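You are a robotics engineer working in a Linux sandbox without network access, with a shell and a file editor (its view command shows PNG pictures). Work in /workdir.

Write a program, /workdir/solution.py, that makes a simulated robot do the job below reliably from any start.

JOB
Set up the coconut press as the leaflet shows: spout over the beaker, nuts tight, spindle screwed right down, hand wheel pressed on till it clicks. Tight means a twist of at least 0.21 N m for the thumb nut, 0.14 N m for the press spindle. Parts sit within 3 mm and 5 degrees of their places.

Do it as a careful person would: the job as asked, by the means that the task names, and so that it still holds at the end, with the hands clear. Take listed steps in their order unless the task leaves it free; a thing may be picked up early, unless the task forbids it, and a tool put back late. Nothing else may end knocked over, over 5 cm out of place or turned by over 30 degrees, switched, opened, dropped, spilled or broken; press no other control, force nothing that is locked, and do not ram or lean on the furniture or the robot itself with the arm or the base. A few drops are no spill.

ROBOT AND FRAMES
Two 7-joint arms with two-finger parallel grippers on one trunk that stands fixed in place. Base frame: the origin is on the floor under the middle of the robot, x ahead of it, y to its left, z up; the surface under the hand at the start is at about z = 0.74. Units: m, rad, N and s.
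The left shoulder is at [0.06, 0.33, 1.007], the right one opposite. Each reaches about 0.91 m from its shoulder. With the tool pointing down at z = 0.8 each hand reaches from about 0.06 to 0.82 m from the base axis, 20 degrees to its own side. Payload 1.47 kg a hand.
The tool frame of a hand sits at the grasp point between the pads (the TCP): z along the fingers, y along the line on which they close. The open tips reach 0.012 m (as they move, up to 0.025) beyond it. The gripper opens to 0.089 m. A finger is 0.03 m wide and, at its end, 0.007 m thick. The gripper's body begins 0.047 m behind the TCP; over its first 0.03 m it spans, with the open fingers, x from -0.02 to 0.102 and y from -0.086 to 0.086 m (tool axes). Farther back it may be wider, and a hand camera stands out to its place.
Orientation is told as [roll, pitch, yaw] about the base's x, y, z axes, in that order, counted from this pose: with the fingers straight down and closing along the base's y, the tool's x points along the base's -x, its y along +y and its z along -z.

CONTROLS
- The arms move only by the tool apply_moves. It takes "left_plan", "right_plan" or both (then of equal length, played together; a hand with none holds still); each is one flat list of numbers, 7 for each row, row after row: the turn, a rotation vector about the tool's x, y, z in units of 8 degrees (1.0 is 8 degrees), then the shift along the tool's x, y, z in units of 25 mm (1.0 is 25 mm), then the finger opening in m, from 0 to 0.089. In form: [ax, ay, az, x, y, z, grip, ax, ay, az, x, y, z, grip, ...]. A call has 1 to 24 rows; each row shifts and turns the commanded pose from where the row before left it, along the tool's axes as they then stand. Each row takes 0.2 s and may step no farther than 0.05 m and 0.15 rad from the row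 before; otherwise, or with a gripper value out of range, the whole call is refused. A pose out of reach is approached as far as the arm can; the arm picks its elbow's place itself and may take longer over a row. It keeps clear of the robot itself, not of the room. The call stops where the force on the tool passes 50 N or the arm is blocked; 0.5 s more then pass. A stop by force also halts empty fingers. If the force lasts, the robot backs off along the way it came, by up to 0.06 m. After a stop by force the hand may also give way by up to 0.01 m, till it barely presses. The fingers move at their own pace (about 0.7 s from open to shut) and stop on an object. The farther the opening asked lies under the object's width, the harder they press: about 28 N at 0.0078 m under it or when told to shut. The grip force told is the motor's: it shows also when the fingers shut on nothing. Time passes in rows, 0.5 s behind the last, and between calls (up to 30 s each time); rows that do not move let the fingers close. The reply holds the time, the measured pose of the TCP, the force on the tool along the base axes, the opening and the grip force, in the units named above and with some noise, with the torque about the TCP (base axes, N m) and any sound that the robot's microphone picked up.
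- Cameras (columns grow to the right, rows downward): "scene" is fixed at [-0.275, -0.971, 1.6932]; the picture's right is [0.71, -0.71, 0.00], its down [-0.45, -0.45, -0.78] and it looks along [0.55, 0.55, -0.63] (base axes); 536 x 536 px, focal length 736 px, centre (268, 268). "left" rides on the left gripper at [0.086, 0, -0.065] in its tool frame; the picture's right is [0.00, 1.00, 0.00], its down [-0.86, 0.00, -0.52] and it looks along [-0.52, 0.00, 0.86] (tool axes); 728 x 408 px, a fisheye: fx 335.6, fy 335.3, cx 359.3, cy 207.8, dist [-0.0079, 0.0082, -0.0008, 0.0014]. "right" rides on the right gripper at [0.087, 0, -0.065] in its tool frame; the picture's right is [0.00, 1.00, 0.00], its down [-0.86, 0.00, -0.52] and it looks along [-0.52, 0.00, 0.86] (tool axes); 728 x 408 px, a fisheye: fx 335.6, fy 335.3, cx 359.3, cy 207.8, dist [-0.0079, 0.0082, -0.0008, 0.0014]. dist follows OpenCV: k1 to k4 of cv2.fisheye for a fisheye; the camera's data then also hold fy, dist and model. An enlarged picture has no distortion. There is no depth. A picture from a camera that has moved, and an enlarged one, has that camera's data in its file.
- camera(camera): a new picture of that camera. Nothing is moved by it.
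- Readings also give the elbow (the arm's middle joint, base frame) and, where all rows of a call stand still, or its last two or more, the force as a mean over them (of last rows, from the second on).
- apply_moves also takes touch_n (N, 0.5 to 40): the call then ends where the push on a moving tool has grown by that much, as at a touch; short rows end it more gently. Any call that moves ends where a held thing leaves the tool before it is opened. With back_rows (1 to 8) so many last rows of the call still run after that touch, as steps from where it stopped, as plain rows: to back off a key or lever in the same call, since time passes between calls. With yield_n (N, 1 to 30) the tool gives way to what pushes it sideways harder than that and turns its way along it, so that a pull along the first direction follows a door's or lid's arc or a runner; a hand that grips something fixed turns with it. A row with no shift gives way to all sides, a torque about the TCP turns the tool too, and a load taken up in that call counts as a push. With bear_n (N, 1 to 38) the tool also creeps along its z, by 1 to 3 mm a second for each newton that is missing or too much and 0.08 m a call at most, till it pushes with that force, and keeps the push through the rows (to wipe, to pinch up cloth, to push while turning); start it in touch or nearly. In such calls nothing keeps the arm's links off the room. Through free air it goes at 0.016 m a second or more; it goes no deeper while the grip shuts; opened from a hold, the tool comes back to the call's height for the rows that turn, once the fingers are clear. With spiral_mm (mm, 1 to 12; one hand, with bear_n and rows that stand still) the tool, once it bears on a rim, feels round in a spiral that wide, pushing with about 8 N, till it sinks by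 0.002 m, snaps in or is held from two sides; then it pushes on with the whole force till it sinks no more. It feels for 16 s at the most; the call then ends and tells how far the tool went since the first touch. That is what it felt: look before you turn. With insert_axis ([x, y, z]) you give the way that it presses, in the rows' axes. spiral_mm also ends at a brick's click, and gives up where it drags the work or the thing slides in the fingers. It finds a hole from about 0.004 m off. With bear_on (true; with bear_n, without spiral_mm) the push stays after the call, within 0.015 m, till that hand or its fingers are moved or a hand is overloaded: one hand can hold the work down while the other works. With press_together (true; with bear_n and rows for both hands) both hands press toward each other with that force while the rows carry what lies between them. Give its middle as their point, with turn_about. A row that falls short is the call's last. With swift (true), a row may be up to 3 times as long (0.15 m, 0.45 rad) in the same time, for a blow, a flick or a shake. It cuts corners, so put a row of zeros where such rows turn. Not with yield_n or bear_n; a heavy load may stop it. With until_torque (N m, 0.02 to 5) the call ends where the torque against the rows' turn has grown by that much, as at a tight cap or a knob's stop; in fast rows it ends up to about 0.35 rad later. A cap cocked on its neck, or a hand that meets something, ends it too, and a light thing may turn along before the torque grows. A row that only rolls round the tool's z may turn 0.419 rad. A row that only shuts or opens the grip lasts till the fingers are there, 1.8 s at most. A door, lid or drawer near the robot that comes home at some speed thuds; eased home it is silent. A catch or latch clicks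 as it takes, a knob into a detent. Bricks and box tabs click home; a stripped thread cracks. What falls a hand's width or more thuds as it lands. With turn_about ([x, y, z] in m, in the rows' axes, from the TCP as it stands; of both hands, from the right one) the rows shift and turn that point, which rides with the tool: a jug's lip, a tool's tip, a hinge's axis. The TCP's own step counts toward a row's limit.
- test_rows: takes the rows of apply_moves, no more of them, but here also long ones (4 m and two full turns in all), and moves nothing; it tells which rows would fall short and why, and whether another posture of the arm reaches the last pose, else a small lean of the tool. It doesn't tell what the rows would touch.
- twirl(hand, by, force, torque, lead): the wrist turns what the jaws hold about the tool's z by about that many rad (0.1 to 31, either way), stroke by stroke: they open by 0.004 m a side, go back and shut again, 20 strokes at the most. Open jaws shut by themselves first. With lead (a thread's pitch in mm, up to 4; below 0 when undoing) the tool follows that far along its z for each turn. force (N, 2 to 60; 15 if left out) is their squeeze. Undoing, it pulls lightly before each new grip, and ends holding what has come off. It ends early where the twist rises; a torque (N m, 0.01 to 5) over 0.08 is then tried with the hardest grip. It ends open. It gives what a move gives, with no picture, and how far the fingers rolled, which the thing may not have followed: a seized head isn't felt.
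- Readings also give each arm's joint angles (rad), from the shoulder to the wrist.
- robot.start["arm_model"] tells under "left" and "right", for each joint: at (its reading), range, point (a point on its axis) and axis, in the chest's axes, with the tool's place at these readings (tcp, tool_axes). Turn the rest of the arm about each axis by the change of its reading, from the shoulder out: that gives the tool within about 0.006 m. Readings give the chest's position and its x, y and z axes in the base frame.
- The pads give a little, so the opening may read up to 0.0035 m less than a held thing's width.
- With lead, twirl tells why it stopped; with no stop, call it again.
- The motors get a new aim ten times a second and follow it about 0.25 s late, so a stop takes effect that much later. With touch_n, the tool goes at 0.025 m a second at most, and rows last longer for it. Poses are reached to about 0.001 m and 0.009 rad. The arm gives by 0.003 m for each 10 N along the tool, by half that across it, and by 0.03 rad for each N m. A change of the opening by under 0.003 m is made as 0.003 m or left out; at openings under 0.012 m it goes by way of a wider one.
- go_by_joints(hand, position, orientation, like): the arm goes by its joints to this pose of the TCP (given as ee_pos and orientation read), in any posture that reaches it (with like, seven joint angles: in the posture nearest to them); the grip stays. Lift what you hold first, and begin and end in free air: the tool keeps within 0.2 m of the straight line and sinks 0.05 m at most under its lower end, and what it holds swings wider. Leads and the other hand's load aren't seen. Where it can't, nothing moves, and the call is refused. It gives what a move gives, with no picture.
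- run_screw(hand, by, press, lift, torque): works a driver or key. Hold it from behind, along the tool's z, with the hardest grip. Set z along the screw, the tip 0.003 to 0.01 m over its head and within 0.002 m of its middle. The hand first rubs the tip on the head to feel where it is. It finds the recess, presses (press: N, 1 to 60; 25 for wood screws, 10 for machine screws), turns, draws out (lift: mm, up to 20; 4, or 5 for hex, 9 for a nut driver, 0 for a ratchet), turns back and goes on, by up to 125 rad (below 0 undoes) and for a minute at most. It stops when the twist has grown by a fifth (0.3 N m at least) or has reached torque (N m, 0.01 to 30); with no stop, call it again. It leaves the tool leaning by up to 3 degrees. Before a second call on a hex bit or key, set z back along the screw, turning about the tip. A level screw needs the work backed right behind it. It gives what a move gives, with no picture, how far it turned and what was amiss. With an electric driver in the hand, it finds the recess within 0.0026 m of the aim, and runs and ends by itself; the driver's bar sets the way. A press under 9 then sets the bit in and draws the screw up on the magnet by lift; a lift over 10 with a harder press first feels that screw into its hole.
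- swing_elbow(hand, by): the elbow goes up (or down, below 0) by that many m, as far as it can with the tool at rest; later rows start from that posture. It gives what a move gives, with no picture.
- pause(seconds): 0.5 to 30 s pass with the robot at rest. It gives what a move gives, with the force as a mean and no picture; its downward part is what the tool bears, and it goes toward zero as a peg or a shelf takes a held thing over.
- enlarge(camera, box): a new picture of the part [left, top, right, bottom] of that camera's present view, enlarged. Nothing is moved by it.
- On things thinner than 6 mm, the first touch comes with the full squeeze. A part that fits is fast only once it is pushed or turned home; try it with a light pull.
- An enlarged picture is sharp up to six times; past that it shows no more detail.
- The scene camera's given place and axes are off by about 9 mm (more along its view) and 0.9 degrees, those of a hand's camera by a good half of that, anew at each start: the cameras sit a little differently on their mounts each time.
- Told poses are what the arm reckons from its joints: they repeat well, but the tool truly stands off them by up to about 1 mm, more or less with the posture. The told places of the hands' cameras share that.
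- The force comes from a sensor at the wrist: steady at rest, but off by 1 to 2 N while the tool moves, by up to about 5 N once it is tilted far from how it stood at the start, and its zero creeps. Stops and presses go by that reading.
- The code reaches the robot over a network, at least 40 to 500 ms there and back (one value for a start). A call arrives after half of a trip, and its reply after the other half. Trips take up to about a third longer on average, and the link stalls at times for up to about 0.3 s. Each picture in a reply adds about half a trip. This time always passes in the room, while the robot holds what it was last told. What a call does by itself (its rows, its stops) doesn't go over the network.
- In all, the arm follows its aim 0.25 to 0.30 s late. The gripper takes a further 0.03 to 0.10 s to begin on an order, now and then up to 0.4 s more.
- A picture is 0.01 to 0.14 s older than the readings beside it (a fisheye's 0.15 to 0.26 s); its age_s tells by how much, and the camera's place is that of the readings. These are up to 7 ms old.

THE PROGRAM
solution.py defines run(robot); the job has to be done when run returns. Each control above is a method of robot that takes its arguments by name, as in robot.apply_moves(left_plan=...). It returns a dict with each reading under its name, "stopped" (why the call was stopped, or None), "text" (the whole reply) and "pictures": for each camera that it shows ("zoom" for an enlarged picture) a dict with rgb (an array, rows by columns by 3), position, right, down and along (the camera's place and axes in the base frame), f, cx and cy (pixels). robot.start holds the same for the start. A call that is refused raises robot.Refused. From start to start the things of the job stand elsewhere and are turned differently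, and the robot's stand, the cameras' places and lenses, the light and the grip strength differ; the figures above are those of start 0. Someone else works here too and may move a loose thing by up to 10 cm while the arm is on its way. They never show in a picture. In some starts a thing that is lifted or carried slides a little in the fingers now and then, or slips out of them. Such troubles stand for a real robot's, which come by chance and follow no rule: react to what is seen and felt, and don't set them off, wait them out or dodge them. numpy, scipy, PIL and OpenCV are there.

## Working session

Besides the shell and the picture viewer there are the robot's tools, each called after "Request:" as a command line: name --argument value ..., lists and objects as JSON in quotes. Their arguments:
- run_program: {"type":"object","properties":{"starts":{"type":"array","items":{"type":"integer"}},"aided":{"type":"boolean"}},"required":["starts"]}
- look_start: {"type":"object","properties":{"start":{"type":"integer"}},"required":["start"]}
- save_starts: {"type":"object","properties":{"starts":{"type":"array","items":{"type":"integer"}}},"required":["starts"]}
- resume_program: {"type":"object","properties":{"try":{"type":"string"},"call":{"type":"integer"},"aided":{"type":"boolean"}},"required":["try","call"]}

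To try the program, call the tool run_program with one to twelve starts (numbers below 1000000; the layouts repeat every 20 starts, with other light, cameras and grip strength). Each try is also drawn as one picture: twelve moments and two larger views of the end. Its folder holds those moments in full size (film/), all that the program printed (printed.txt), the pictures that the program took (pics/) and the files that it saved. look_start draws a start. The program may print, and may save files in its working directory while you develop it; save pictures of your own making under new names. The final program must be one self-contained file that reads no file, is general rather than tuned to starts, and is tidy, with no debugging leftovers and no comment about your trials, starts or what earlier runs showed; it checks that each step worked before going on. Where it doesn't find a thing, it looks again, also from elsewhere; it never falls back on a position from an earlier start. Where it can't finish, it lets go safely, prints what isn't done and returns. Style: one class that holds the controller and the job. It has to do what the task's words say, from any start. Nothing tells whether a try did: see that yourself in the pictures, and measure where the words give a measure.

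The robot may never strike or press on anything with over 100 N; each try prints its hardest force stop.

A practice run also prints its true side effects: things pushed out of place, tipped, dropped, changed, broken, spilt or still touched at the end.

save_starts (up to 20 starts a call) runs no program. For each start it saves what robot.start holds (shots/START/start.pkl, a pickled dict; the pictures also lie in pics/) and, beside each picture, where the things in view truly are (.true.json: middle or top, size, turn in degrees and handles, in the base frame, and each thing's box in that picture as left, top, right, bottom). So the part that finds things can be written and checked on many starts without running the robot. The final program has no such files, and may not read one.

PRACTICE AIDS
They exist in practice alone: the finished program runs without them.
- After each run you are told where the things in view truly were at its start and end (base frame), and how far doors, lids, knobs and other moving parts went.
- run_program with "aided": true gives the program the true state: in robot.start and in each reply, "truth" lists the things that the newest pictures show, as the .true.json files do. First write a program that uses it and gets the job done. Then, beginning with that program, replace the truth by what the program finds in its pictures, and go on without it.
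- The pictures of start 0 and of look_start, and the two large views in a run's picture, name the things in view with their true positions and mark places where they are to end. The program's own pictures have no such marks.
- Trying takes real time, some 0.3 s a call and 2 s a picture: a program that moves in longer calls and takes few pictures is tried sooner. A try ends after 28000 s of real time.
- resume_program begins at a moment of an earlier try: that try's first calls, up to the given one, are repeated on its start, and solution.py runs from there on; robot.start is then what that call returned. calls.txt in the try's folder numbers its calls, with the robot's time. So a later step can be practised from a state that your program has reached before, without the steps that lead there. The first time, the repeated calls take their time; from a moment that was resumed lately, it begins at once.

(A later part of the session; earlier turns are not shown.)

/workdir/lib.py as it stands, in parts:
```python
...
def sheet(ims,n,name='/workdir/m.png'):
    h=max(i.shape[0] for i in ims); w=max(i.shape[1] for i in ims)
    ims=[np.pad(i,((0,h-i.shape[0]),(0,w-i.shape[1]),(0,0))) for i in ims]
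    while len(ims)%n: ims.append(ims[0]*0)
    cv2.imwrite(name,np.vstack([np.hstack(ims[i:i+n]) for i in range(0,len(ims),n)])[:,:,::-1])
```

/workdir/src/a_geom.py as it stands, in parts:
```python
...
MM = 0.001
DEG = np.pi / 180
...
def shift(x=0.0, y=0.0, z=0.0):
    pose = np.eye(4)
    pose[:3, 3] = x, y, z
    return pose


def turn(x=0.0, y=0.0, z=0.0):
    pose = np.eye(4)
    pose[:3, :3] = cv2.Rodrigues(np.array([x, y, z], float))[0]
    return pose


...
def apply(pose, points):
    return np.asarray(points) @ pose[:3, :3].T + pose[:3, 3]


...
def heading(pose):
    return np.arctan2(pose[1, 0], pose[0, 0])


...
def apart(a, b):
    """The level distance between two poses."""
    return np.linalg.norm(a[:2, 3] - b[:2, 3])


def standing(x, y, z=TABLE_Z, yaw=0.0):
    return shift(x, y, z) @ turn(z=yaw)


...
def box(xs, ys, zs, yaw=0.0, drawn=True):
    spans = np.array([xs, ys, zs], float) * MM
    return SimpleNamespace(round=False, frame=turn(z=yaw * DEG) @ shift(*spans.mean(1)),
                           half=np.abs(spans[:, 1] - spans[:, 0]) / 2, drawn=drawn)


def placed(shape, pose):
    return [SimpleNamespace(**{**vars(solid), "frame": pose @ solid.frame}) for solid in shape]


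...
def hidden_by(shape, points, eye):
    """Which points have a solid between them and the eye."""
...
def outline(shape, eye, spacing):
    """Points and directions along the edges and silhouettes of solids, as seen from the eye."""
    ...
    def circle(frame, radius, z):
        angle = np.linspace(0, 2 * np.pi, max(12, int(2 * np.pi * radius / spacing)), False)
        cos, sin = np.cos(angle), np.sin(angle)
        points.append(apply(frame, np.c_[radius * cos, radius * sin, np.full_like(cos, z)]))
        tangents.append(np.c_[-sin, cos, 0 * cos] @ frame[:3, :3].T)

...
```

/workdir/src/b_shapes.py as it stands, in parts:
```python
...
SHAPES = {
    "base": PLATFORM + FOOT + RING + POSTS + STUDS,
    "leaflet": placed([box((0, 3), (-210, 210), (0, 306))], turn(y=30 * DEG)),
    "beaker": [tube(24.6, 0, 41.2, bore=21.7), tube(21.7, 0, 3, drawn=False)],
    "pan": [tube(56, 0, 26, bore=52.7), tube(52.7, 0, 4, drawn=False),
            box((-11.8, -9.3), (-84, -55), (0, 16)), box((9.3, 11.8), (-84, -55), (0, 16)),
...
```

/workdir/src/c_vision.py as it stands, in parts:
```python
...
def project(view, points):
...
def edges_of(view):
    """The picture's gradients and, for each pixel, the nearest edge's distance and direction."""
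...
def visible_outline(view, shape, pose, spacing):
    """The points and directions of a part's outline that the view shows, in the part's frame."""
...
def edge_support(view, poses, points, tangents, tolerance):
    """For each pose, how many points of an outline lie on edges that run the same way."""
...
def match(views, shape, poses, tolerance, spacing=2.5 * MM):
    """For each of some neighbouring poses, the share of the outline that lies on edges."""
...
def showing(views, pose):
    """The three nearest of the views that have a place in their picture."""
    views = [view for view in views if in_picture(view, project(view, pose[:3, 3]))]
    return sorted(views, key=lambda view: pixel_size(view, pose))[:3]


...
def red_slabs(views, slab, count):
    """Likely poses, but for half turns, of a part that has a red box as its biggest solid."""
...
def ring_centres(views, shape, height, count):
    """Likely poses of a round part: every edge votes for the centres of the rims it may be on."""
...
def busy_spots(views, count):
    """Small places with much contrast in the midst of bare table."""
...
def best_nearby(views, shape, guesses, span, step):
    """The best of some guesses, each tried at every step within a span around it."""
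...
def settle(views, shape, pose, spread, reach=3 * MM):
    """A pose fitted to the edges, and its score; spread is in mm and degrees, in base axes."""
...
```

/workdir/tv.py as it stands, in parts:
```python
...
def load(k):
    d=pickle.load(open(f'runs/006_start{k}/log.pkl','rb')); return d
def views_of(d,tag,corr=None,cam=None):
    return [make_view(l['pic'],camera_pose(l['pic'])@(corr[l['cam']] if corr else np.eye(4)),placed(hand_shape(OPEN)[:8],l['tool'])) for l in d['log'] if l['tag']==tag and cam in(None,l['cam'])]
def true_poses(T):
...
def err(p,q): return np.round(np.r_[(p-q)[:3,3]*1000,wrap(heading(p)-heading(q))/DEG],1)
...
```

```bash
cd /workdir && cat tv.py tv1.py lib.py tr.py mont.py short.sh dev_collect.py dev_x1.py
```

```text
from lib import *
import time
def load(k):
    d=pickle.load(open(f'runs/006_start{k}/log.pkl','rb')); return d
def views_of(d,tag,corr=None,cam=None):
    return [make_view(l['pic'],camera_pose(l['pic'])@(corr[l['cam']] if corr else np.eye(4)),placed(hand_shape(OPEN)[:8],l['tool'])) for l in d['log'] if l['tag']==tag and cam in(None,l['cam'])]
def true_poses(T):
    P={}
    for t in T:
        n=t['name'].split()[-1]; x,y,z=t['centre']; a=t['yaw']*DEG
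        if n=='nut': n='nut2' if 'nut1' in P else 'nut1'
        p=standing(x,y,t['foot_top_z'][0],a)
        if n=='base': p=p@shift(y=.0313)
        if n=='pan': p=p@shift(y=.015)
        if n=='leaflet': p=p@turn(z=np.pi/2)@shift(x=-.0965)
        if n=='spindle': p=standing(x,y,z,a-np.pi)@turn(y=t['tilt']*DEG)@shift(z=-.0365)
        P[n]=p
    return P
def err(p,q): return np.round(np.r_[(p-q)[:3,3]*1000,wrap(heading(p)-heading(q))/DEG],1)
K=(0,2,3,5,9,12,16,17)
if __name__=='__main__':
  C={}
  for k in K:
    d=load(k); T=true_poses(d['truth']); t=time.time()
    V=views_of(d,'survey')
    B,s=find_base(V); print(k,err(B,T['base']),round(s,2),round(time.time()-t,1))
    C[k]={}
    for h in HANDS:
        t=time.time(); W=views_of(d,'calib',cam=h)
        def poses_for(v): return [w.pose@inverse(nudge(v[3:]))@inverse(w.pose)@B@standing(v[0],v[1],0,v[2]) for w in W]
        v=align(W,SHAPES['base'],poses_for,[.005,.005,.02]+[.004]*3+[.01]*3,np.geomspace(7*MM,.6*MM,12))
        C[k][h]=nudge(v[3:]); B2=B@standing(v[0],v[1],0,v[2])
        print('   ',h,err(B2,T['base']),np.round(v[3:]*1000,1),[round(match([w],SHAPES['base'],[B2],.7*MM)[0],2).item() for w in views_of(d,'calib',C[k],h)],round(time.time()-t,1))
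  pickle.dump(C,open('corr.pkl','wb'))
from tv import *
C={}
for k in K:
    d=load(k); T=true_poses(d['truth'])
    B=shift(.004,-.006)@T['base']@turn(z=.01)
    C[k]={}
    for h in HANDS:
        t=time.time(); c,B2,s=calibrate(views_of(d,'calib',cam=h),B); C[k][h]=c
        print(k,h,err(B2,T['base']),np.round(np.r_[c[:3,3],rotation_vector(c)]*1000,1),round(s,2),round(time.time()-t,1))
pickle.dump(C,open('corr.pkl','wb'))
import glob,pickle
for _f in sorted(glob.glob('/workdir/src/*.py')): exec(compile(open(_f).read(),_f,'exec'))
np.set_printoptions(precision=4,suppress=True,linewidth=160)
def overlay(view,items,size=None,spacing=1.5*MM):
    im=view.rgb.copy()
    for shape,pose in items:
        p,t=visible_outline(view,shape,pose,spacing)
        for u,v in project(view,apply(pose,p)): cv2.circle(im,(int(u*16),int(v*16)),20,(0,255,0),-1,cv2.LINE_AA,4)
    return im if size is None else cv2.resize(im,(size,size*im.shape[0]//im.shape[1]),interpolation=cv2.INTER_AREA)
def sheet(ims,n,name='/workdir/m.png'):
    h=max(i.shape[0] for i in ims); w=max(i.shape[1] for i in ims)
    ims=[np.pad(i,((0,h-i.shape[0]),(0,w-i.shape[1]),(0,0))) for i in ims]
    while len(ims)%n: ims.append(ims[0]*0)
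    cv2.imwrite(name,np.vstack([np.hstack(ims[i:i+n]) for i in range(0,len(ims),n)])[:,:,::-1])
import pickle,json,glob,numpy as np
def truth(k):
    T={}
    for f in glob.glob(f'/workdir/shots/{k}/**/*.true.json',recursive=True):
        d=json.load(open(f))
        for t in (d if isinstance(d,list) else d.get('things',d)):
            T[(t['name'],tuple(t['centre']))]=t
    return list(T.values())
if __name__=='__main__':
    for k in range(20):
        s=''
        for t in sorted(truth(k),key=lambda t:t['name']):
            n=t['name'].split()[-1]
            if n in('base','spindle','holder','leaflet','bar'): s+=f" {n}({t['centre'][0]:.3f},{t['centre'][1]:.3f},{t['yaw']:.0f})"
        print(k,s)
import sys
from PIL import Image
# usage: mont.py size cols files...
size=int(sys.argv[1]); n=int(sys.argv[2]); fs=sys.argv[3:]
ims=[Image.open(f).convert('RGB') for f in fs]
ims=[i.resize((size,size*i.height//i.width),Image.LANCZOS) for i in ims]
w=max(i.width for i in ims); h=max(i.height for i in ims)
W=Image.new('RGB',(w*n,h*((len(ims)+n-1)//n)))
for i,m in enumerate(ims): W.paste(m,(w*(i%n),h*(i//n)))
W.save('/workdir/m.png')
#!/bin/bash
sed 's/stopped in row \([0-9]*\) ([a-z]* hand): the force on the tool changed by as much as was asked[^}]*/touch \1/; s/.size.: [^]]*], //' "$@" | grep -v " enlarge "
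import pickle,time
def run(robot):
    j=CoconutPress(robot); log=[]; t0=time.time()
    f=open('log.txt','w')
    for h in HANDS: j.get_ready(h); print(j.state[h+'_joint angles'],j.state['stopped'],file=f)
    truth={}
    def pic(h,tag,box=None):
        j.state=robot.pause(seconds=0.5)
        r=robot.camera(camera=h) if box is None else robot.enlarge(camera=h,box=box)
        log.append(dict(tag=tag,cam=h,pic=r['pictures'][h if box is None else 'zoom'],tool=j.tool(h)))
        for t in r['truth']: truth[(t['name'],tuple(t['centre']))]=t
    for t in robot.start['truth']: truth[(t['name'],tuple(t['centre']))]=t
    base=[np.array(t['centre']) for t in robot.start['truth'] if 'base' in t['name']][0]
    for h,s in HANDS.items():
        arm=j.arms[h]
        for y in (0.54,0.33,0.12):
            P=pointing_down(0.5,s*y,1.06,s*np.pi/2)
            j.move(h,P); e0=(j.tool(h)-P)[:3,3]*1000
            pic(h,'survey'); e1=(j.tool(h)-P)[:3,3]*1000
            print(np.round(e0,2),np.round(e1,2),j.state[h+'_joint angles'],np.round(solve_arm(arm,P)[0],2),file=f)
        for roll in (150,80,-80,-150):
            yaw=bearing(arm,base)+roll*DEG*s
            P=within_reach(arm,pointing_down(base[0],base[1],1.03,yaw)@shift(x=0.05),0.02)
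            j.move(h,P); e0=(j.tool(h)-P)[:3,3]*1000
            j.move(h,P); e1=(j.tool(h)-P)[:3,3]*1000
            pic(h,'calib',[160,0,568,408]); e2=(j.tool(h)-P)[:3,3]*1000
            print(np.round(e0,2),np.round(e1,2),np.round(e2,2),j.state['stopped'],j.state[h+'_joint angles'],file=f)
        j.move(h,j.rest_pose(h))
    pickle.dump(dict(log=log,truth=list(truth.values()),start=robot.start),open('log.pkl','wb'))
    print(time.time()-t0)
def run(robot):
    robot=Spy(robot); j=CoconutPress(robot)
    for h in HANDS: j.get_ready(h)
    B=standing(.497,.034,yaw=-84*DEG)@shift(y=.0313); by=-84*DEG
    def pic(h,name):
        j.state=robot.pause(seconds=.5); r=robot.enlarge(camera=h,box=[160,0,568,408])
        for t in r['truth']:
            if name in t['name']: say('   truth',t)
    def transfer(h,name,A,Bp,tips,width,opening,grip,ox=0,oy=0,yaw=0,touch=4,release=None):
        say('=====',name)
        G=pointing_down(ox,oy,tips+tip_reach(width),yaw)
        P=A@G; Q=Bp@G
        j.arms[h].grip=opening
        j.move(h,at_height(j.arms[h].aim,1.03),at_height(P,1.03),raised(P,.06))
        j.move(h,P,step=.01,touch_n=6)
        j.set_grip(h,grip)
        hold=inverse(j.tool(h))@A; say('hold',hold[:3,3]*1000)
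        hold[1,3]=inverse(G)[1,3]; hold[:3,:3]=inverse(G)[:3,:3]
        Q=Bp@inverse(hold)
        j.move(h,raised(P,.06),step=.02); pic(h,name)
        j.move(h,at_height(P,1.03),at_height(Q,1.03))
        j.move(h,raised(Q,.07 if name in('cake','bar') else .025)); pic(h,name); say('goal',Q[:3,3]*1000-[0,0,740])
        j.move(h,raised(Q,-.002),step=.004,touch_n=touch); pic(h,name)
        j.set_grip(h,release or opening)
        j.move(h,raised(Q,.05),step=.01); pic(h,name)
        j.move(h,at_height(Q,1.03))
    transfer('left','beaker',standing(.295,.129,yaw=0),B@standing(0,-.094,.014,90*DEG),.016,.05,.075,.046)
    transfer('left','pan',standing(.477,.237,yaw=-70*DEG)@shift(y=.015),B@shift(z=.066),.008,.003,.025,0,oy=.0543)
    transfer('left','basket',standing(.525,.417,yaw=-70*DEG),B@shift(z=.070),.037,.003,.025,0,oy=.0413)
    transfer('left','cake',standing(.326,.392,.744,yaw=-45*DEG),B@standing(0,0,.070,45*DEG),.036,.055,.075,.0542,touch=2,release=.059)
    j.move('left',j.rest_pose('left'))
    transfer('right','plate',standing(.302,-.145,yaw=-45*DEG),B@standing(0,0,.118,45*DEG),.018,.024,.05,.016,release=.035)
    transfer('right','bar',standing(.548,-.291,yaw=60*DEG),B@standing(0,0,.162,np.pi),.003,.032,.055,.02)
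```

View /workdir/start0/pics/000_scene.png

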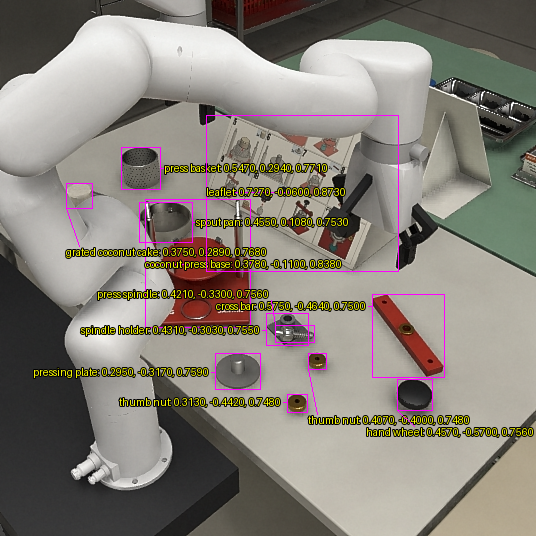

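```bash
cd /workdir && cat > t.py <<'E'
from tv import *
C=pickle.load(open('corr.pkl','rb'))
d=load(0)
for t in d['truth']: print({k:v for k,v in t.items() if k!='box'})
V=views_of(d,'survey',C[0])
sheet([v.rgb for v in V],2)
E
python3 t.py; python3 tr.py; cat dev_x2.py
```

```text
{'name': 'coconut press base', 'centre': [0.378, -0.11, 0.838], 'size': [0.2, 0.193, 0.196], 'yaw': -42.0, 'tilt': 0, 'foot_top_z': [0.74, 0.936]}
{'name': 'milk beaker', 'centre': [0.292, 0.132, 0.76], 'size': [0.05, 0.05, 0.041], 'yaw': -101.0, 'tilt': 0, 'foot_top_z': [0.74, 0.781]}
{'name': 'spout pan', 'centre': [0.455, 0.108, 0.753], 'size': [0.112, 0.142, 0.026], 'yaw': -96.0, 'tilt': 0, 'foot_top_z': [0.74, 0.766]}
{'name': 'press basket', 'centre': [0.547, 0.294, 0.771], 'size': [0.086, 0.086, 0.062], 'yaw': 39.0, 'tilt': 0, 'foot_top_z': [0.74, 0.802]}
{'name': 'grated coconut cake', 'centre': [0.375, 0.289, 0.768], 'size': [0.055, 0.054, 0.048], 'yaw': -73.0, 'tilt': 0, 'foot_top_z': [0.744, 0.792]}
{'name': 'pressing plate', 'centre': [0.295, -0.317, 0.759], 'size': [0.078, 0.078, 0.038], 'yaw': 149.0, 'tilt': 0, 'foot_top_z': [0.74, 0.778]}
{'name': 'cross bar', 'centre': [0.575, -0.464, 0.75], 'size': [0.2, 0.032, 0.021], 'yaw': 68.0, 'tilt': 0, 'foot_top_z': [0.74, 0.761]}
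{'name': 'thumb nut', 'centre': [0.313, -0.442, 0.748], 'size': [0.03, 0.03, 0.016], 'yaw': 169.0, 'tilt': 0, 'foot_top_z': [0.74, 0.756]}
{'name': 'thumb nut', 'centre': [0.407, -0.4, 0.748], 'size': [0.03, 0.03, 0.016], 'yaw': 8.0, 'tilt': 0, 'foot_top_z': [0.74, 0.756]}
{'name': 'press spindle', 'centre': [0.421, -0.33, 0.756], 'size': [0.027, 0.027, 0.073], 'yaw': -33.0, 'tilt': 74, 'foot_top_z': [0.733, 0.78]}
{'name': 'hand wheel', 'centre': [0.457, -0.57, 0.756], 'size': [0.056, 0.056, 0.032], 'yaw': 25.0, 'tilt': 0, 'foot_top_z': [0.74, 0.772]}
{'name': 'leaflet', 'centre': [0.727, -0.06, 0.873], 'size': [0.42, 0.193, 0.265], 'yaw': -86.0, 'tilt': 0, 'foot_top_z': [0.74, 1.005]}
{'name': 'spindle holder', 'centre': [0.431, -0.303, 0.755], 'size': [0.056, 0.056, 0.03], 'yaw': -100.0, 'tilt': 0, 'foot_top_z': [0.74, 0.77]}
{'name': 'coconut dish', 'centre': [0.375, 0.289, 0.745], 'size': [0.12, 0.12, 0.01], 'yaw': -73.0, 'tilt': 0, 'foot_top_z': [0.74, 0.75]}
0  base(0.378,-0.110,-42) bar(0.575,-0.464,68) leaflet(0.727,-0.060,-86) spindle(0.421,-0.330,-33) holder(0.431,-0.303,-100)
1  base(0.497,0.034,-84) bar(0.548,-0.291,60) leaflet(0.736,-0.035,-91) spindle(0.330,-0.021,-116) holder(0.425,-0.210,-90)
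2  base(0.401,0.006,104) bar(0.567,-0.134,93) leaflet(0.728,0.021,-83) spindle(0.482,-0.205,-76) holder(0.425,-0.210,-90)
3  base(0.598,-0.030,-180) bar(0.750,-0.375,-147) spindle(0.572,-0.182,16) holder(0.525,-0.260,-90)
4  base(0.509,-0.066,79) bar(0.745,-0.332,19) leaflet(0.787,0.028,-87) spindle(0.569,-0.345,-15) holder(0.475,-0.260,-90)
5  base(0.550,0.128,56) bar(0.729,-0.223,-169) leaflet(0.840,0.219,-90) spindle(0.595,-0.095,100) holder(0.525,-0.110,-90)
6  base(0.542,-0.057,-98) bar(0.664,-0.331,-86) leaflet(0.841,0.081,-90) spindle(0.497,-0.179,176) holder(0.525,-0.260,-90)
7  base(0.493,0.111,3) bar(0.540,-0.251,98) leaflet(0.740,0.179,-89) spindle(0.319,-0.096,-31) holder(0.425,-0.160,-90)
8  base(0.481,-0.046,-88) bar(0.564,-0.285,-97) leaflet(0.790,-0.024,-85) spindle(0.419,-0.320,-113) holder(0.475,-0.260,-90)
9  base(0.406,0.087,87) bar(0.582,-0.282,-81) spindle(0.386,-0.095,107) holder(0.525,-0.110,-90)
10  base(0.545,0.026,-13) bar(0.634,-0.359,-5) leaflet(0.800,0.135,-88) spindle(0.381,-0.145,125) holder(0.525,-0.160,-90)
11  base(0.546,-0.001,-95) bar(0.577,-0.146,177) spindle(0.432,-0.301,109) holder(0.525,-0.210,-90)
12  base(0.457,0.026,-10) bar(0.608,-0.293,-63) spindle(0.493,-0.171,-70) holder(0.507,-0.146,-84)
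13  base(0.438,-0.040,-90) bar(0.558,-0.376,-147) spindle(0.403,-0.181,66) holder(0.439,-0.252,-93)
14  base(0.478,0.042,44) bar(0.637,-0.306,134) spindle(0.493,-0.287,1) holder(0.475,-0.160,-90)
15  base(0.507,0.014,-102) bar(0.754,-0.342,21) leaflet(0.781,0.008,-91) spindle(0.527,-0.106,-106) holder(0.556,-0.187,-74)
16  base(0.599,0.025,-27) bar(0.776,-0.303,-132) spindle(0.619,-0.140,153) holder(0.575,-0.210,-90)
17  base(0.491,-0.024,-3) bar(0.571,-0.257,163) leaflet(0.751,0.032,-86) spindle(0.393,-0.264,66) holder(0.418,-0.303,-101)
18  base(0.552,0.055,-62) bar(0.649,-0.208,110) leaflet(0.849,0.040,-82) spindle(0.543,-0.105,-95) holder(0.492,-0.157,-58)
19  base(0.573,0.007,167) bar(0.680,-0.270,106) leaflet(0.812,0.073,-90) spindle(0.525,-0.161,-20) holder(0.525,-0.210,-90)
def run(robot):
    robot,j,pic=resumed(robot); h='left'; arm=j.arms[h]
    B=standing(.497,.034,yaw=-84*DEG)@shift(y=.0313)
    def tr(name='cake'):
        r=robot.enlarge(camera=h,box=[160,0,568,408])['truth']
        t=[t for t in r if name in t['name']][0]; return np.array(t['centre']),t['tilt']
    P0=arm.aim; arm.grip=.07
    def grab(depth):
        c,_=tr(); P=pointing_down(c[0],c[1],.792-depth+.0225,-45*DEG); arm.grip=.07
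        j.move(h,P,step=.005); j.set_grip(h,.048); return P
    for g in (52,53,53.7):
        P=grab(.008); j.set_grip(h,g*MM); j.move(h,raised(P,.012),step=.002); say('R stay',g,j.gap(h),tr()); j.move(h,P,step=.002,touch_n=2); j.set_grip(h,.07)
    for up,depth in ((.008,.008),(.008,.008),(.012,.008),(.012,.008),(.016,.012),(.016,.012),(.022,.016),(.022,.016)):
        P=grab(depth); j.move(h,raised(P,up),step=.005); a,t=tr(); j.set_grip(h,.0555); b,_=tr()
        say('R drop',up,depth,(a-j.tool(h)[:3,3])*1000,t,(b-j.tool(h)[:3,3])*1000,j.gap(h)); j.set_grip(h,.07)
    Q=shift(.0008,0)@B@pointing_down(0,0,.132+.022,45*DEG); arm.grip=.046
    j.move(h,at_height(arm.aim,1.03),at_height(Q,1.03),raised(Q,.02))
    for d in (4,8,11,14,17,20,23):
        j.move(h,raised(Q,-d*MM),step=.004,touch_n=3); j.set_grip(h,.064); say('R wedge',d,132-(j.tool(h)[2,3]-.74-tip_reach(j.gap(h)))*1000,j.gap(h),j.state['left_force']); j.set_grip(h,.046)
    j.move(h,raised(Q,.02))
```

View /workdir/m.png

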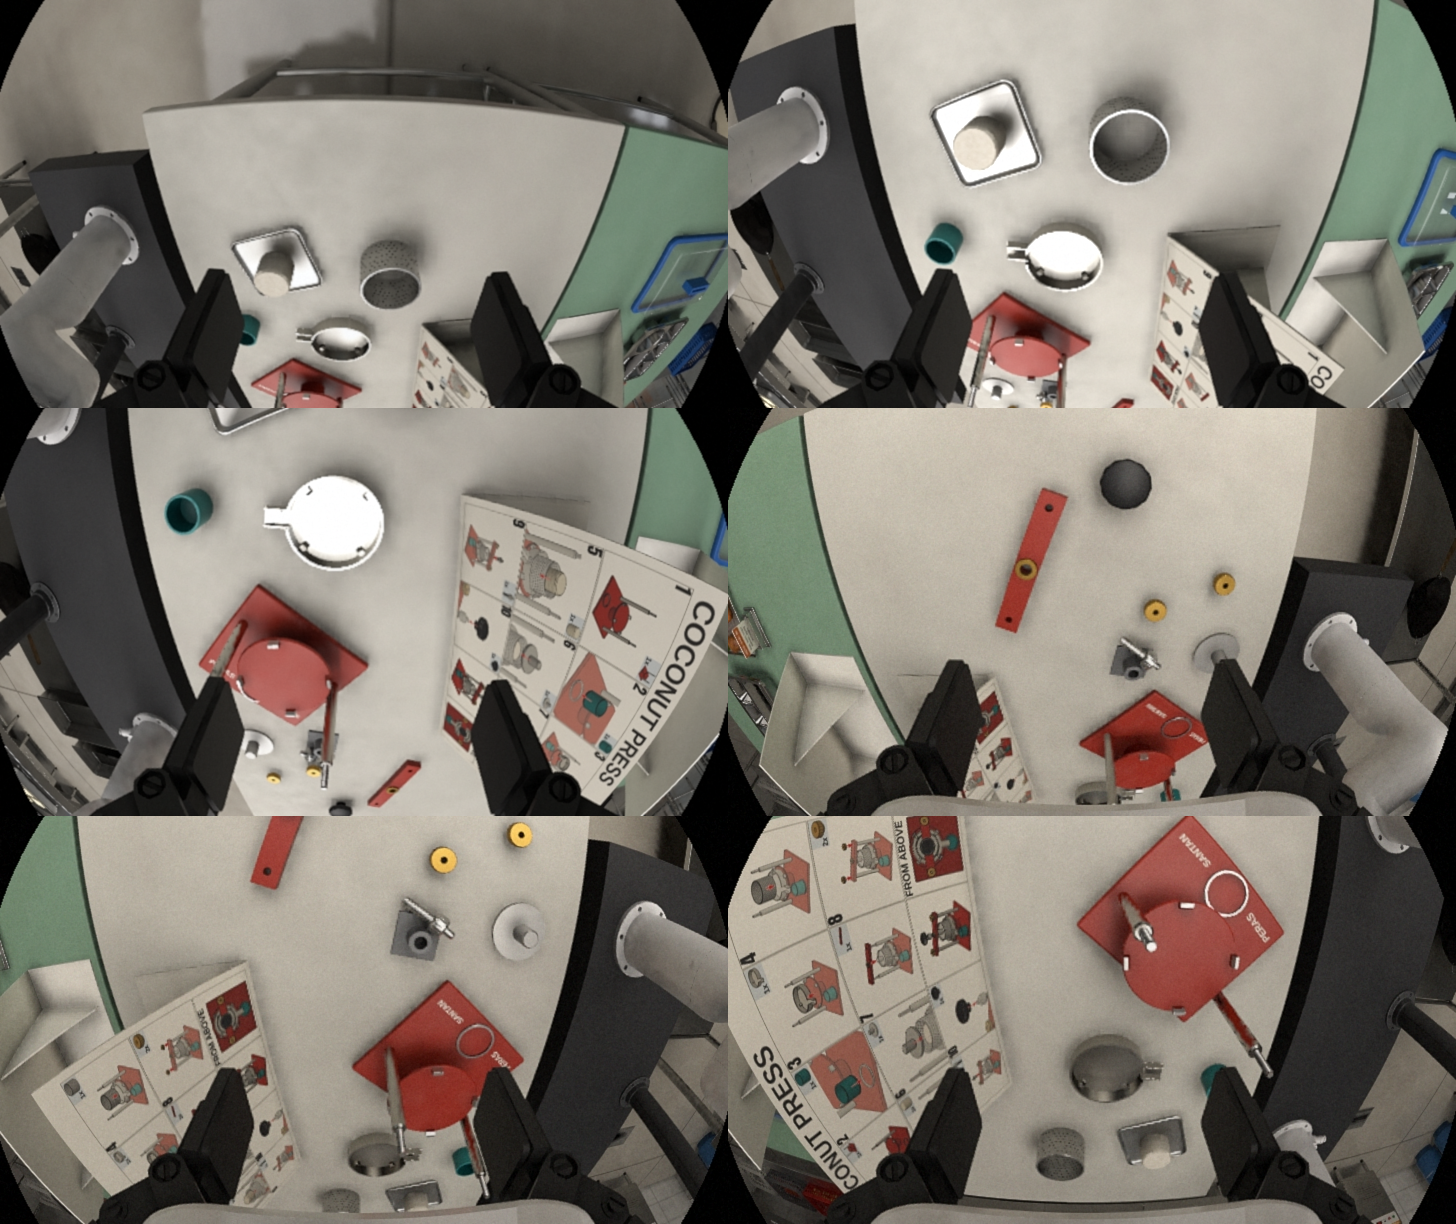

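```bash
cd /workdir && cat > tv2.py <<'E'
from tv import *
C=pickle.load(open('corr.pkl','rb'))
for k in K:
    d=load(k); T=true_poses(d['truth']); V=views_of(d,'survey',C[k])
    for v in V: v.blockers+=placed(SHAPES['base'],T['base'])+placed(SHAPES['leaflet'],T['leaflet'])
    t=time.time()
    print('==',k,'leaflet',T['leaflet'][:2,3],heading(T['leaflet'])/DEG)
    for kind in('beaker','pan','basket','cake','plate','nut','holder','wheel'):
        G=ring_centres(V,SHAPES[kind],.004 if kind=='cake' else 0,12)
        R=[]
        for i,g in enumerate(G):
            near=showing(V,g)
            if not near: continue
            p,s=settle(near,SHAPES[kind][:2] if kind=='pan' else SHAPES[kind][:1] if kind=='holder' else SHAPES[kind],g,(4,4,0,0,0,0),4*MM)
            n=min(T,key=lambda n:apart(T[n],p)+(1 if n=='dish' else 0))
            R.append((round(float(s),2),i,n,round(apart(T[n],p)*1000)))
        R.sort(reverse=True)
        print('  ',kind,R[:4],round(time.time()-t,1))
E
python3 tv2.py
```

```text
== 0 leaflet [ 0.6307 -0.0667] 3.999999999999993
   beaker [(0.53, 0, 'beaker', 1), (0.49, 2, 'wheel', 7), (0.34, 1, 'base', 93), (0.24, 11, 'leaflet', 157)] 1.9
   pan [(0.51, 0, 'pan', 1), (0.21, 5, 'basket', 10), (0.19, 11, 'cake', 27), (0.19, 4, 'basket', 22)] 3.4
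   basket [(0.61, 0, 'basket', 1), (0.44, 11, 'base', 23), (0.32, 6, 'base', 24), (0.15, 2, 'pan', 27)] 4.9
   cake [(0.51, 1, 'cake', 0), (0.49, 2, 'wheel', 5), (0.36, 0, 'base', 89), (0.23, 5, 'beaker', 2)] 5.9
   plate [(0.56, 0, 'plate', 2), (0.26, 8, 'base', 66), (0.2, 3, 'basket', 10), (0.18, 1, 'basket', 13)] 7.4
   nut [(0.6, 0, 'nut2', 1), (0.57, 1, 'nut1', 1), (0.42, 2, 'bar', 2), (0.33, 3, 'holder', 3)] 8.4
   holder [(0.48, 0, 'holder', 2), (0.4, 4, 'plate', 4), (0.37, 1, 'bar', 6), (0.33, 2, 'nut2', 3)] 9.3
   wheel [(0.71, 1, 'wheel', 2), (0.49, 0, 'base', 93), (0.32, 3, 'cake', 12), (0.2, 4, 'beaker', 22)] 10.4
== 2 leaflet [0.6322 0.0092] 6.999999999999998
   beaker [(0.57, 0, 'beaker', 1), (0.42, 2, 'wheel', 4), (0.28, 3, 'base', 102), (0.23, 9, 'plate', 16)] 1.9
   pan [(0.52, 0, 'pan', 1), (0.21, 6, 'cake', 30), (0.2, 5, 'cake', 27), (0.12, 4, 'plate', 10)] 3.5
   basket [(0.59, 0, 'basket', 1), (0.4, 7, 'base', 22), (0.23, 5, 'basket', 38), (0.2, 3, 'base', 21)] 4.8
   cake [(0.51, 0, 'cake', 1), (0.32, 5, 'beaker', 9), (0.32, 3, 'wheel', 3), (0.32, 1, 'base', 100)] 6.1
   plate [(0.65, 0, 'plate', 1), (0.16, 1, 'holder', 1), (0.15, 5, 'wheel', 11), (0.13, 2, 'beaker', 14)] 7.5
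   nut [(0.67, 1, 'nut1', 1), (0.6, 0, 'nut2', 1), (0.4, 2, 'bar', 3), (0.28, 5, 'holder', 2)] 8.6
   holder [(0.56, 0, 'holder', 1), (0.38, 1, 'bar', 2), (0.37, 2, 'plate', 4), (0.25, 5, 'wheel', 12)] 9.6
   wheel [(0.73, 0, 'wheel', 1), (0.43, 1, 'base', 97), (0.35, 4, 'base', 94), (0.34, 3, 'cake', 13)] 10.7
== 3 leaflet [0.7627 0.0087] -4.000000000000004
   beaker [(0.55, 0, 'beaker', 0), (0.34, 2, 'wheel', 5), (0.25, 3, 'cake', 4), (0.24, 1, 'base', 108)] 1.9
   pan [(0.55, 0, 'pan', 0), (0.39, 7, 'base', 18), (0.2, 8, 'pan', 26), (0.2, 6, 'cake', 312)] 3.3
   basket [(0.59, 0, 'basket', 1), (0.41, 7, 'base', 24), (0.36, 10, 'base', 25), (0.21, 11, 'cake', 298)] 4.7
   cake [(0.54, 0, 'cake', 1), (0.3, 2, 'wheel', 8), (0.27, 1, 'base', 108), (0.21, 3, 'beaker', 2)] 6.0
   plate [(0.63, 0, 'plate', 1), (0.19, 4, 'cake', 16), (0.15, 8, 'wheel', 6), (0.15, 3, 'holder', 1)] 7.6
   nut [(0.63, 0, 'nut1', 1), (0.6, 1, 'nut2', 1), (0.31, 2, 'bar', 3), (0.26, 10, 'base', 98)] 8.6
   holder [(0.5, 0, 'holder', 0), (0.39, 1, 'nut1', 3), (0.27, 4, 'bar', 7), (0.27, 3, 'plate', 6)] 9.4
   wheel [(0.68, 0, 'wheel', 0), (0.52, 2, 'cake', 4), (0.4, 1, 'base', 100), (0.2, 9, 'beaker', 15)] 10.6
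== 5 leaflet [0.7435 0.219 ] 0.0
   beaker [(0.49, 0, 'beaker', 0), (0.3, 2, 'wheel', 9), (0.28, 3, 'cake', 4), (0.26, 1, 'base', 86)] 1.7
   pan [(0.48, 0, 'pan', 1), (0.25, 1, 'basket', 16), (0.22, 9, 'base', 24), (0.18, 11, 'cake', 24)] 3.2
   basket [(0.59, 0, 'basket', 1), (0.57, 7, 'base', 22), (0.53, 4, 'base', 22), (0.52, 2, 'base', 23)] 4.5
   cake [(0.49, 0, 'cake', 1), (0.35, 1, 'wheel', 8), (0.27, 2, 'base', 83), (0.21, 5, 'beaker', 3)] 5.7
   plate [(0.6, 0, 'plate', 1), (0.26, 6, 'basket', 4), (0.15, 9, 'base', 94), (0.14, 7, 'beaker', 12)] 7.0
   nut [(0.54, 0, 'nut2', 2), (0.53, 1, 'nut1', 3), (0.29, 2, 'bar', 6), (0.23, 5, 'bar', 85)] 8.0
   holder [(0.47, 0, 'holder', 2), (0.36, 2, 'plate', 2), (0.3, 1, 'nut2', 5), (0.27, 4, 'bar', 3)] 9.0
   wheel [(0.66, 0, 'wheel', 2), (0.44, 1, 'base', 91), (0.2, 9, 'cake', 61), (0.2, 3, 'cake', 13)] 10.2
== 9 leaflet [0.734  0.0301] -6.000000000000008
   beaker [(0.52, 0, 'beaker', 1), (0.39, 1, 'wheel', 8), (0.3, 2, 'base', 98), (0.25, 6, 'cake', 14)] 1.6
   pan [(0.45, 0, 'pan', 1), (0.14, 10, 'cake', 35), (0.14, 2, 'basket', 11), (0.13, 8, 'cake', 43)] 3.0
   basket [(0.6, 0, 'basket', 1), (0.46, 2, 'base', 23), (0.18, 7, 'pan', 26), (0.15, 9, 'base', 90)] 4.5
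   cake [(0.59, 1, 'cake', 1), (0.37, 2, 'wheel', 7), (0.36, 0, 'base', 97), (0.25, 3, 'base', 102)] 5.7
   plate [(0.63, 0, 'plate', 1), (0.22, 2, 'basket', 7), (0.13, 1, 'holder', 7), (0.12, 10, 'nut2', 164)] 7.1
   nut [(0.61, 0, 'nut1', 1), (0.56, 1, 'nut2', 2), (0.39, 2, 'bar', 4), (0.3, 5, 'holder', 3)] 8.3
   holder [(0.47, 0, 'holder', 1), (0.38, 2, 'nut1', 2), (0.34, 1, 'bar', 3), (0.3, 3, 'plate', 3)] 9.2
   wheel [(0.65, 0, 'wheel', 1), (0.44, 3, 'cake', 9), (0.44, 1, 'base', 95), (0.27, 10, 'beaker', 23)] 10.3
== 12 leaflet [0.6964 0.0984] -7.999999999999998
   beaker [(0.53, 0, 'beaker', 1), (0.37, 2, 'wheel', 10), (0.23, 7, 'plate', 14), (0.23, 4, 'cake', 7)] 1.8
   pan [(0.5, 0, 'pan', 1), (0.28, 7, 'base', 27), (0.19, 1, 'basket', 26), (0.13, 2, 'basket', 19)] 3.2
   basket [(0.6, 0, 'basket', 1), (0.4, 10, 'base', 21), (0.33, 11, 'base', 22), (0.24, 6, 'base', 21)] 4.6
   cake [(0.53, 0, 'cake', 0), (0.39, 2, 'wheel', 9), (0.24, 1, 'base', 106), (0.21, 5, 'beaker', 3)] 5.7
   plate [(0.7, 0, 'plate', 0), (0.19, 1, 'holder', 3), (0.17, 8, 'cake', 21), (0.13, 9, 'base', 94)] 7.3
   nut [(0.61, 1, 'nut2', 1), (0.58, 0, 'nut1', 1), (0.35, 4, 'holder', 2), (0.32, 2, 'bar', 3)] 8.4
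   holder [(0.5, 0, 'holder', 0), (0.35, 1, 'plate', 3), (0.31, 2, 'bar', 3), (0.24, 3, 'nut2', 6)] 9.3
   wheel [(0.64, 0, 'wheel', 1), (0.38, 1, 'base', 99), (0.35, 2, 'cake', 8), (0.22, 10, 'beaker', 21)] 10.4
== 16 leaflet [0.773  0.1149] 5.9999999999999964
   beaker [(0.56, 0, 'beaker', 1), (0.37, 2, 'wheel', 9), (0.24, 1, 'spindle', 82), (0.2, 5, 'cake', 9)] 1.8
   pan [(0.49, 0, 'pan', 1), (0.17, 3, 'cake', 27), (0.14, 4, 'basket', 20), (0.12, 11, 'cake', 26)] 2.9
   basket [(0.52, 0, 'basket', 3), (0.31, 6, 'base', 24), (0.3, 9, 'base', 22), (0.18, 1, 'pan', 15)] 4.1
   cake [(0.48, 0, 'cake', 1), (0.36, 2, 'wheel', 8), (0.25, 1, 'spindle', 81), (0.23, 5, 'beaker', 1)] 5.1
   plate [(0.68, 0, 'plate', 1), (0.16, 11, 'basket', 253), (0.16, 1, 'holder', 3), (0.14, 6, 'basket', 6)] 6.3
   nut [(0.66, 0, 'nut2', 0), (0.59, 1, 'nut1', 1), (0.37, 2, 'holder', 2), (0.33, 3, 'bar', 2)] 7.3
   holder [(0.58, 0, 'holder', 1), (0.35, 4, 'nut2', 2), (0.33, 1, 'plate', 3), (0.31, 3, 'bar', 10)] 8.3
   wheel [(0.63, 0, 'wheel', 1), (0.44, 1, 'spindle', 88), (0.34, 2, 'cake', 11), (0.21, 11, 'beaker', 5)] 9.5
== 17 leaflet [0.6547 0.0253] 3.999999999999993
   beaker [(0.51, 0, 'beaker', 4), (0.37, 3, 'wheel', 4), (0.3, 1, 'base', 103), (0.28, 5, 'cake', 7)] 1.7
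   pan [(0.53, 0, 'pan', 2), (0.2, 2, 'basket', 15), (0.19, 1, 'basket', 12), (0.18, 11, 'cake', 17)] 3.0
   basket [(0.56, 0, 'basket', 1), (0.41, 4, 'base', 25), (0.2, 8, 'basket', 316), (0.15, 9, 'cake', 21)] 4.4
   cake [(0.47, 1, 'cake', 4), (0.4, 3, 'wheel', 1), (0.3, 2, 'wheel', 14), (0.3, 0, 'base', 103)] 5.4
   plate [(0.56, 0, 'plate', 2), (0.21, 5, 'wheel', 12), (0.18, 2, 'holder', 1), (0.16, 8, 'basket', 8)] 6.8
   nut [(0.62, 0, 'nut2', 1), (0.55, 1, 'nut1', 2), (0.32, 4, 'holder', 5), (0.32, 2, 'bar', 3)] 7.8
   holder [(0.46, 0, 'holder', 0), (0.36, 1, 'nut2', 5), (0.28, 2, 'bar', 4), (0.25, 3, 'wheel', 10)] 8.8
   wheel [(0.68, 0, 'wheel', 1), (0.51, 1, 'base', 97), (0.23, 9, 'cake', 18), (0.2, 4, 'basket', 252)] 9.8
```

```bash
cd /workdir && cat > tv3.py <<'E'
from tv import *
C=pickle.load(open('corr.pkl','rb'))
BOARD=placed([box((0, 3), (-210, 210), (0, 306)),
   *[box((-.5,0),(-204,204),(z,z+88)) for z in (9,185)],*[box((-.5,0),(y,y+102),(9,273)) for y in (-102,0)]], turn(y=30 * DEG))
def find_leaflet(views,shape):
    points,tangents=outline(shape,np.zeros(3),20*MM)
    keep=~hidden_by(shape,points,np.array([-.3,0,.4])); points,tangents=points[keep],tangents[keep]
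    def best(poses):
        poses=np.array(poses)
        s=sum(edge_support(v,poses,points,tangents,3*MM) for v in views)
        return poses[np.argmax(s)],np.sort(s)[::-1][[0,5,20,50]]
    p,s=best([standing(x,y,yaw=a*DEG) for x in np.arange(.5,.9,.006) for y in (-.2,0,.2) for a in np.arange(-24,25,1.5)])
    p,s2=best([p@standing(x,y,0,a*DEG) for y in np.arange(-.3,.3,.005) for x in(-.004,0,.004) for a in(-1,0,1)])
    return settle(showing(views,p@shape[0].frame),shape,p,(5,5,0,0,0,2),5*MM),len(points),s,s2
for k in K:
    d=load(k); T=true_poses(d['truth']); V=views_of(d,'survey',C[k])
    for v in V: v.blockers+=placed(SHAPES['base'],T['base']); edges_of(v)
    for shape in (SHAPES['leaflet'],BOARD):
        t=time.time()
        (p,s),n,a,b=find_leaflet([V[2],V[5],V[1],V[4]],shape)
        print(k,err(p,T['leaflet']),round(s,2),n,a.round(),b.round(),round(time.time()-t,1))
E
python3 tv3.py
```

```text
0 [-0.6 -0.9  0.  -0.9] 0.44 72 [62. 47. 40. 32.] [107.  95.  87.  76.] 1.2
0 [3.5 3.8 0.  0.1] 0.47 250 [224. 171. 132. 101.] [376. 355. 299. 266.] 3.5
2 [0.8 0.8 0.  0.4] 0.56 72 [97. 81. 62. 44.] [133. 115.  98.  81.] 1.1
2 [ 1.8 -0.1  0.   0.9] 0.5 250 [301. 253. 191. 150.] [461. 391. 331. 287.] 3.5
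3 [-2.   0.7  0.   0.5] 0.62 72 [95. 80. 69. 52.] [119. 106.  94.  81.] 1.2
3 [ 2.5 -0.3  0.   1.3] 0.53 250 [288. 251. 207. 168.] [399. 366. 318. 276.] 3.2
5 [ 0.8 -0.4  0.  -1.3] 0.6 72 [66. 57. 51. 41.] [95. 89. 78. 64.] 1.0
5 [ 1.5 -3.1  0.  -0.4] 0.54 250 [204. 187. 158. 130.] [330. 283. 262. 227.] 2.2
9 [-1.8  0.6  0.  -0.1] 0.63 72 [83. 75. 57. 44.] [145. 131. 110.  97.] 0.7
9 [3.6 0.1 0.  0.6] 0.55 250 [287. 214. 162. 125.] [502. 446. 379. 335.] 2.3
12 [-3.7  0.4  0.   0.2] 0.5 72 [77. 67. 54. 45.] [120. 106.  94.  82.] 0.7
12 [-0.2  0.6  0.   0.2] 0.47 250 [315. 269. 220. 168.] [414. 388. 324. 290.] 3.0
16 [ 5.5 -2.8  0.  -0.1] 0.55 72 [70. 61. 50. 41.] [92. 84. 72. 67.] 0.8
16 [ 0.7 -1.3  0.  -1.4] 0.49 250 [244. 215. 179. 150.] [366. 332. 303. 256.] 2.4
17 [2.  1.6 0.  0.4] 0.61 72 [66. 57. 42. 35.] [107. 101.  90.  80.] 1.0
17 [1.8 1.4 0.  0.6] 0.5 250 [210. 193. 134.  97.] [369. 337. 299. 259.] 2.3
```

```bash
cd /workdir && cat > tv4.py <<'E'
from tv import *
C=pickle.load(open('corr.pkl','rb'))
def lying(centre,yaw,tilt):
    return centre@turn(z=yaw)@shift(z=.0115+0*tilt)@turn(y=tilt)@shift(z=-.0365)
for k in K:
    d=load(k); T=true_poses(d['truth']); V=views_of(d,'survey',C[k])
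    for v in V: v.blockers+=placed(SHAPES['base'],T['base'])+placed(SHAPES['leaflet'],T['leaflet']); edges_of(v)
    t=time.time(); R=[]
    for g in red_slabs(V,SHAPES['bar'][1],3):
        near=showing(V,g)
        p=best_nearby(near,SHAPES['bar'],[g@turn(z=a*DEG) for a in(-2,0,2)],6*MM,3*MM)
        p,s=settle(near,SHAPES['bar'],p,(4,4,0,0,0,2))
        R.append((round(float(s),2),err(p,T['bar']).tolist()))
    print(k,R,round(time.time()-t,1))
    W=[SimpleNamespace(**{**vars(v),'blockers':v.blockers+sum([placed(SHAPES[n.rstrip('12')],T[n]) for n in T if n not in('base','leaflet','spindle')],[])}) for v in V]
    R=[]
    sp=[x for x in d['truth'] if x['name']=='press spindle'][0]
    for g in busy_spots(W,10):
        near=showing(W,g)
        p=best_nearby(near,SHAPES['spindle'],[lying(g,a*DEG,81*DEG) for a in range(0,360,10)],15*MM,3*MM)
        p,s=settle(near,SHAPES['spindle'],p,(4,4,1,3,3,5))
        R.append((round(float(s),2),round(apart(g,T['spindle']@shift(z=.0365))*1000),round(apart(p,T['spindle'])*1000)))
    print('   ',sp['centre'][2],sp['tilt'],R,round(time.time()-t,1))
E
python3 tv4.py
```

```text
0 [(0.69, [-0.3, -1.0, 0.0, -0.3]), (0.26, [-144.6, 412.7, 0.0, 66.8]), (0.21, [-141.2, 292.2, 0.0, -19.8])] 3.9
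    0.756 74 [(0.17, 13, 50), (0.02, 760, 732), (0.05, 730, 702), (0.04, 893, 866), (0.05, 865, 836), (0.04, 495, 487), (0.03, 477, 461), (0.03, 485, 424), (0.06, 810, 783), (0.09, 596, 600)] 36.9
2 [(0.65, [0.1, -0.1, 0.0, -0.2]), (0.24, [-150.1, 58.8, 0.0, -79.3]), (0.19, [-176.7, 220.9, 0.0, -79.1])] 4.0
    0.752 82 [(0.09, 14, 34), (0.05, 794, 859), (0.1, 625, 623), (0.03, 748, 750), (0.05, 723, 720), (0.03, 416, 380), (0.05, 466, 443), (0.04, 484, 486), (0.06, 453, 435), (0.13, 24, 15)] 31.3
3 [(0.62, [0.8, 0.9, 0.0, -179.7]), (0.22, [-151.9, 268.7, 0.0, 145.6]), (0.28, [-71.4, 345.1, 0.0, -122.7])] 2.4
    0.752 81 [(0.26, 529, 490), (0.23, 564, 545), (0.18, 584, 566), (0.14, 493, 504), (0.07, 14, 55), (0.17, 500, 502), (0.09, 717, 693), (0.16, 599, 573), (0.14, 786, 816), (0.07, 23, 29)] 26.8
5 [(0.6, [2.0, 0.4, 0.0, -179.6]), (0.37, [-241.2, 395.1, 0.0, -135.0]), (0.16, [-138.1, 420.5, 0.0, -44.8])] 3.4Traceback (most recent call last):
  File "/workdir/tv4.py", line 15, in <module>
    W=[SimpleNamespace(**{**vars(v),'blockers':v.blockers+sum([placed(SHAPES[n.rstrip('12')],T[n]) for n in T if n not in('base','leaflet','spindle')],[])}) for v in V]
                                                                      ~~~~~~^^^^^^^^^^^^^^^^
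KeyError: 'pot'
```

```bash
cd /workdir && cat > tv4.py <<'E'
from tv import *
C=pickle.load(open('corr.pkl','rb'))
ims=[]
for k in K:
    d=load(k); T=true_poses(d['truth']); V=views_of(d,'survey',C[k])
    for v in V: v.blockers+=placed(SHAPES['base'],T['base'])+placed(SHAPES['leaflet'],T['leaflet'])
    c=T['spindle']@shift(z=.0365)
    near=showing(V,c)
    print(k,[match([v],SHAPES['spindle'],[T['spindle']],1*MM).round(2) for v in near],settle(near,SHAPES['spindle'],T['spindle'],(4,4,1,3,3,5))[1])
    for v in near[:2]:
        u=project(v,c[:3,3]); im=cv2.resize(cv2.getRectSubPix(v.rgb,(90,90),tuple(u)),None,fx=4,fy=4,interpolation=cv2.INTER_CUBIC)
        if v is near[1]:
            p,t=visible_outline(v,SHAPES['spindle'],T['spindle'],2*MM)
            for a in (project(v,apply(T['spindle'],p))-u)*4+179.5: cv2.circle(im,(int(a[0]),int(a[1])),1,(0,255,0),-1)
        ims.append(im)
sheet(ims,4)
E
python3 tv4.py
```

```text
0 [array([-0.07]), array([-0.03]), array([0.])] -0.05326362592445392
2 [array([0.03]), array([0.04]), array([-0.03])] 0.04389395106596371
3 [array([0.07]), array([0.09]), array([-0.11])] 0.05141765795256234
5 [array([0.]), array([0.05]), array([0.15])] 0.044116780337838654
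9 [array([0.07]), array([-0.02]), array([0.05])] 0.04885293704747393
12 [array([-0.02]), array([0.02]), array([-0.06])] -0.007136563600566211
16 [array([-0.19]), array([-0.11]), array([0.04])] -0.10897935833621883
17 [array([0.07]), array([0.02]), array([-0.03])] 0.04709601200012395
```

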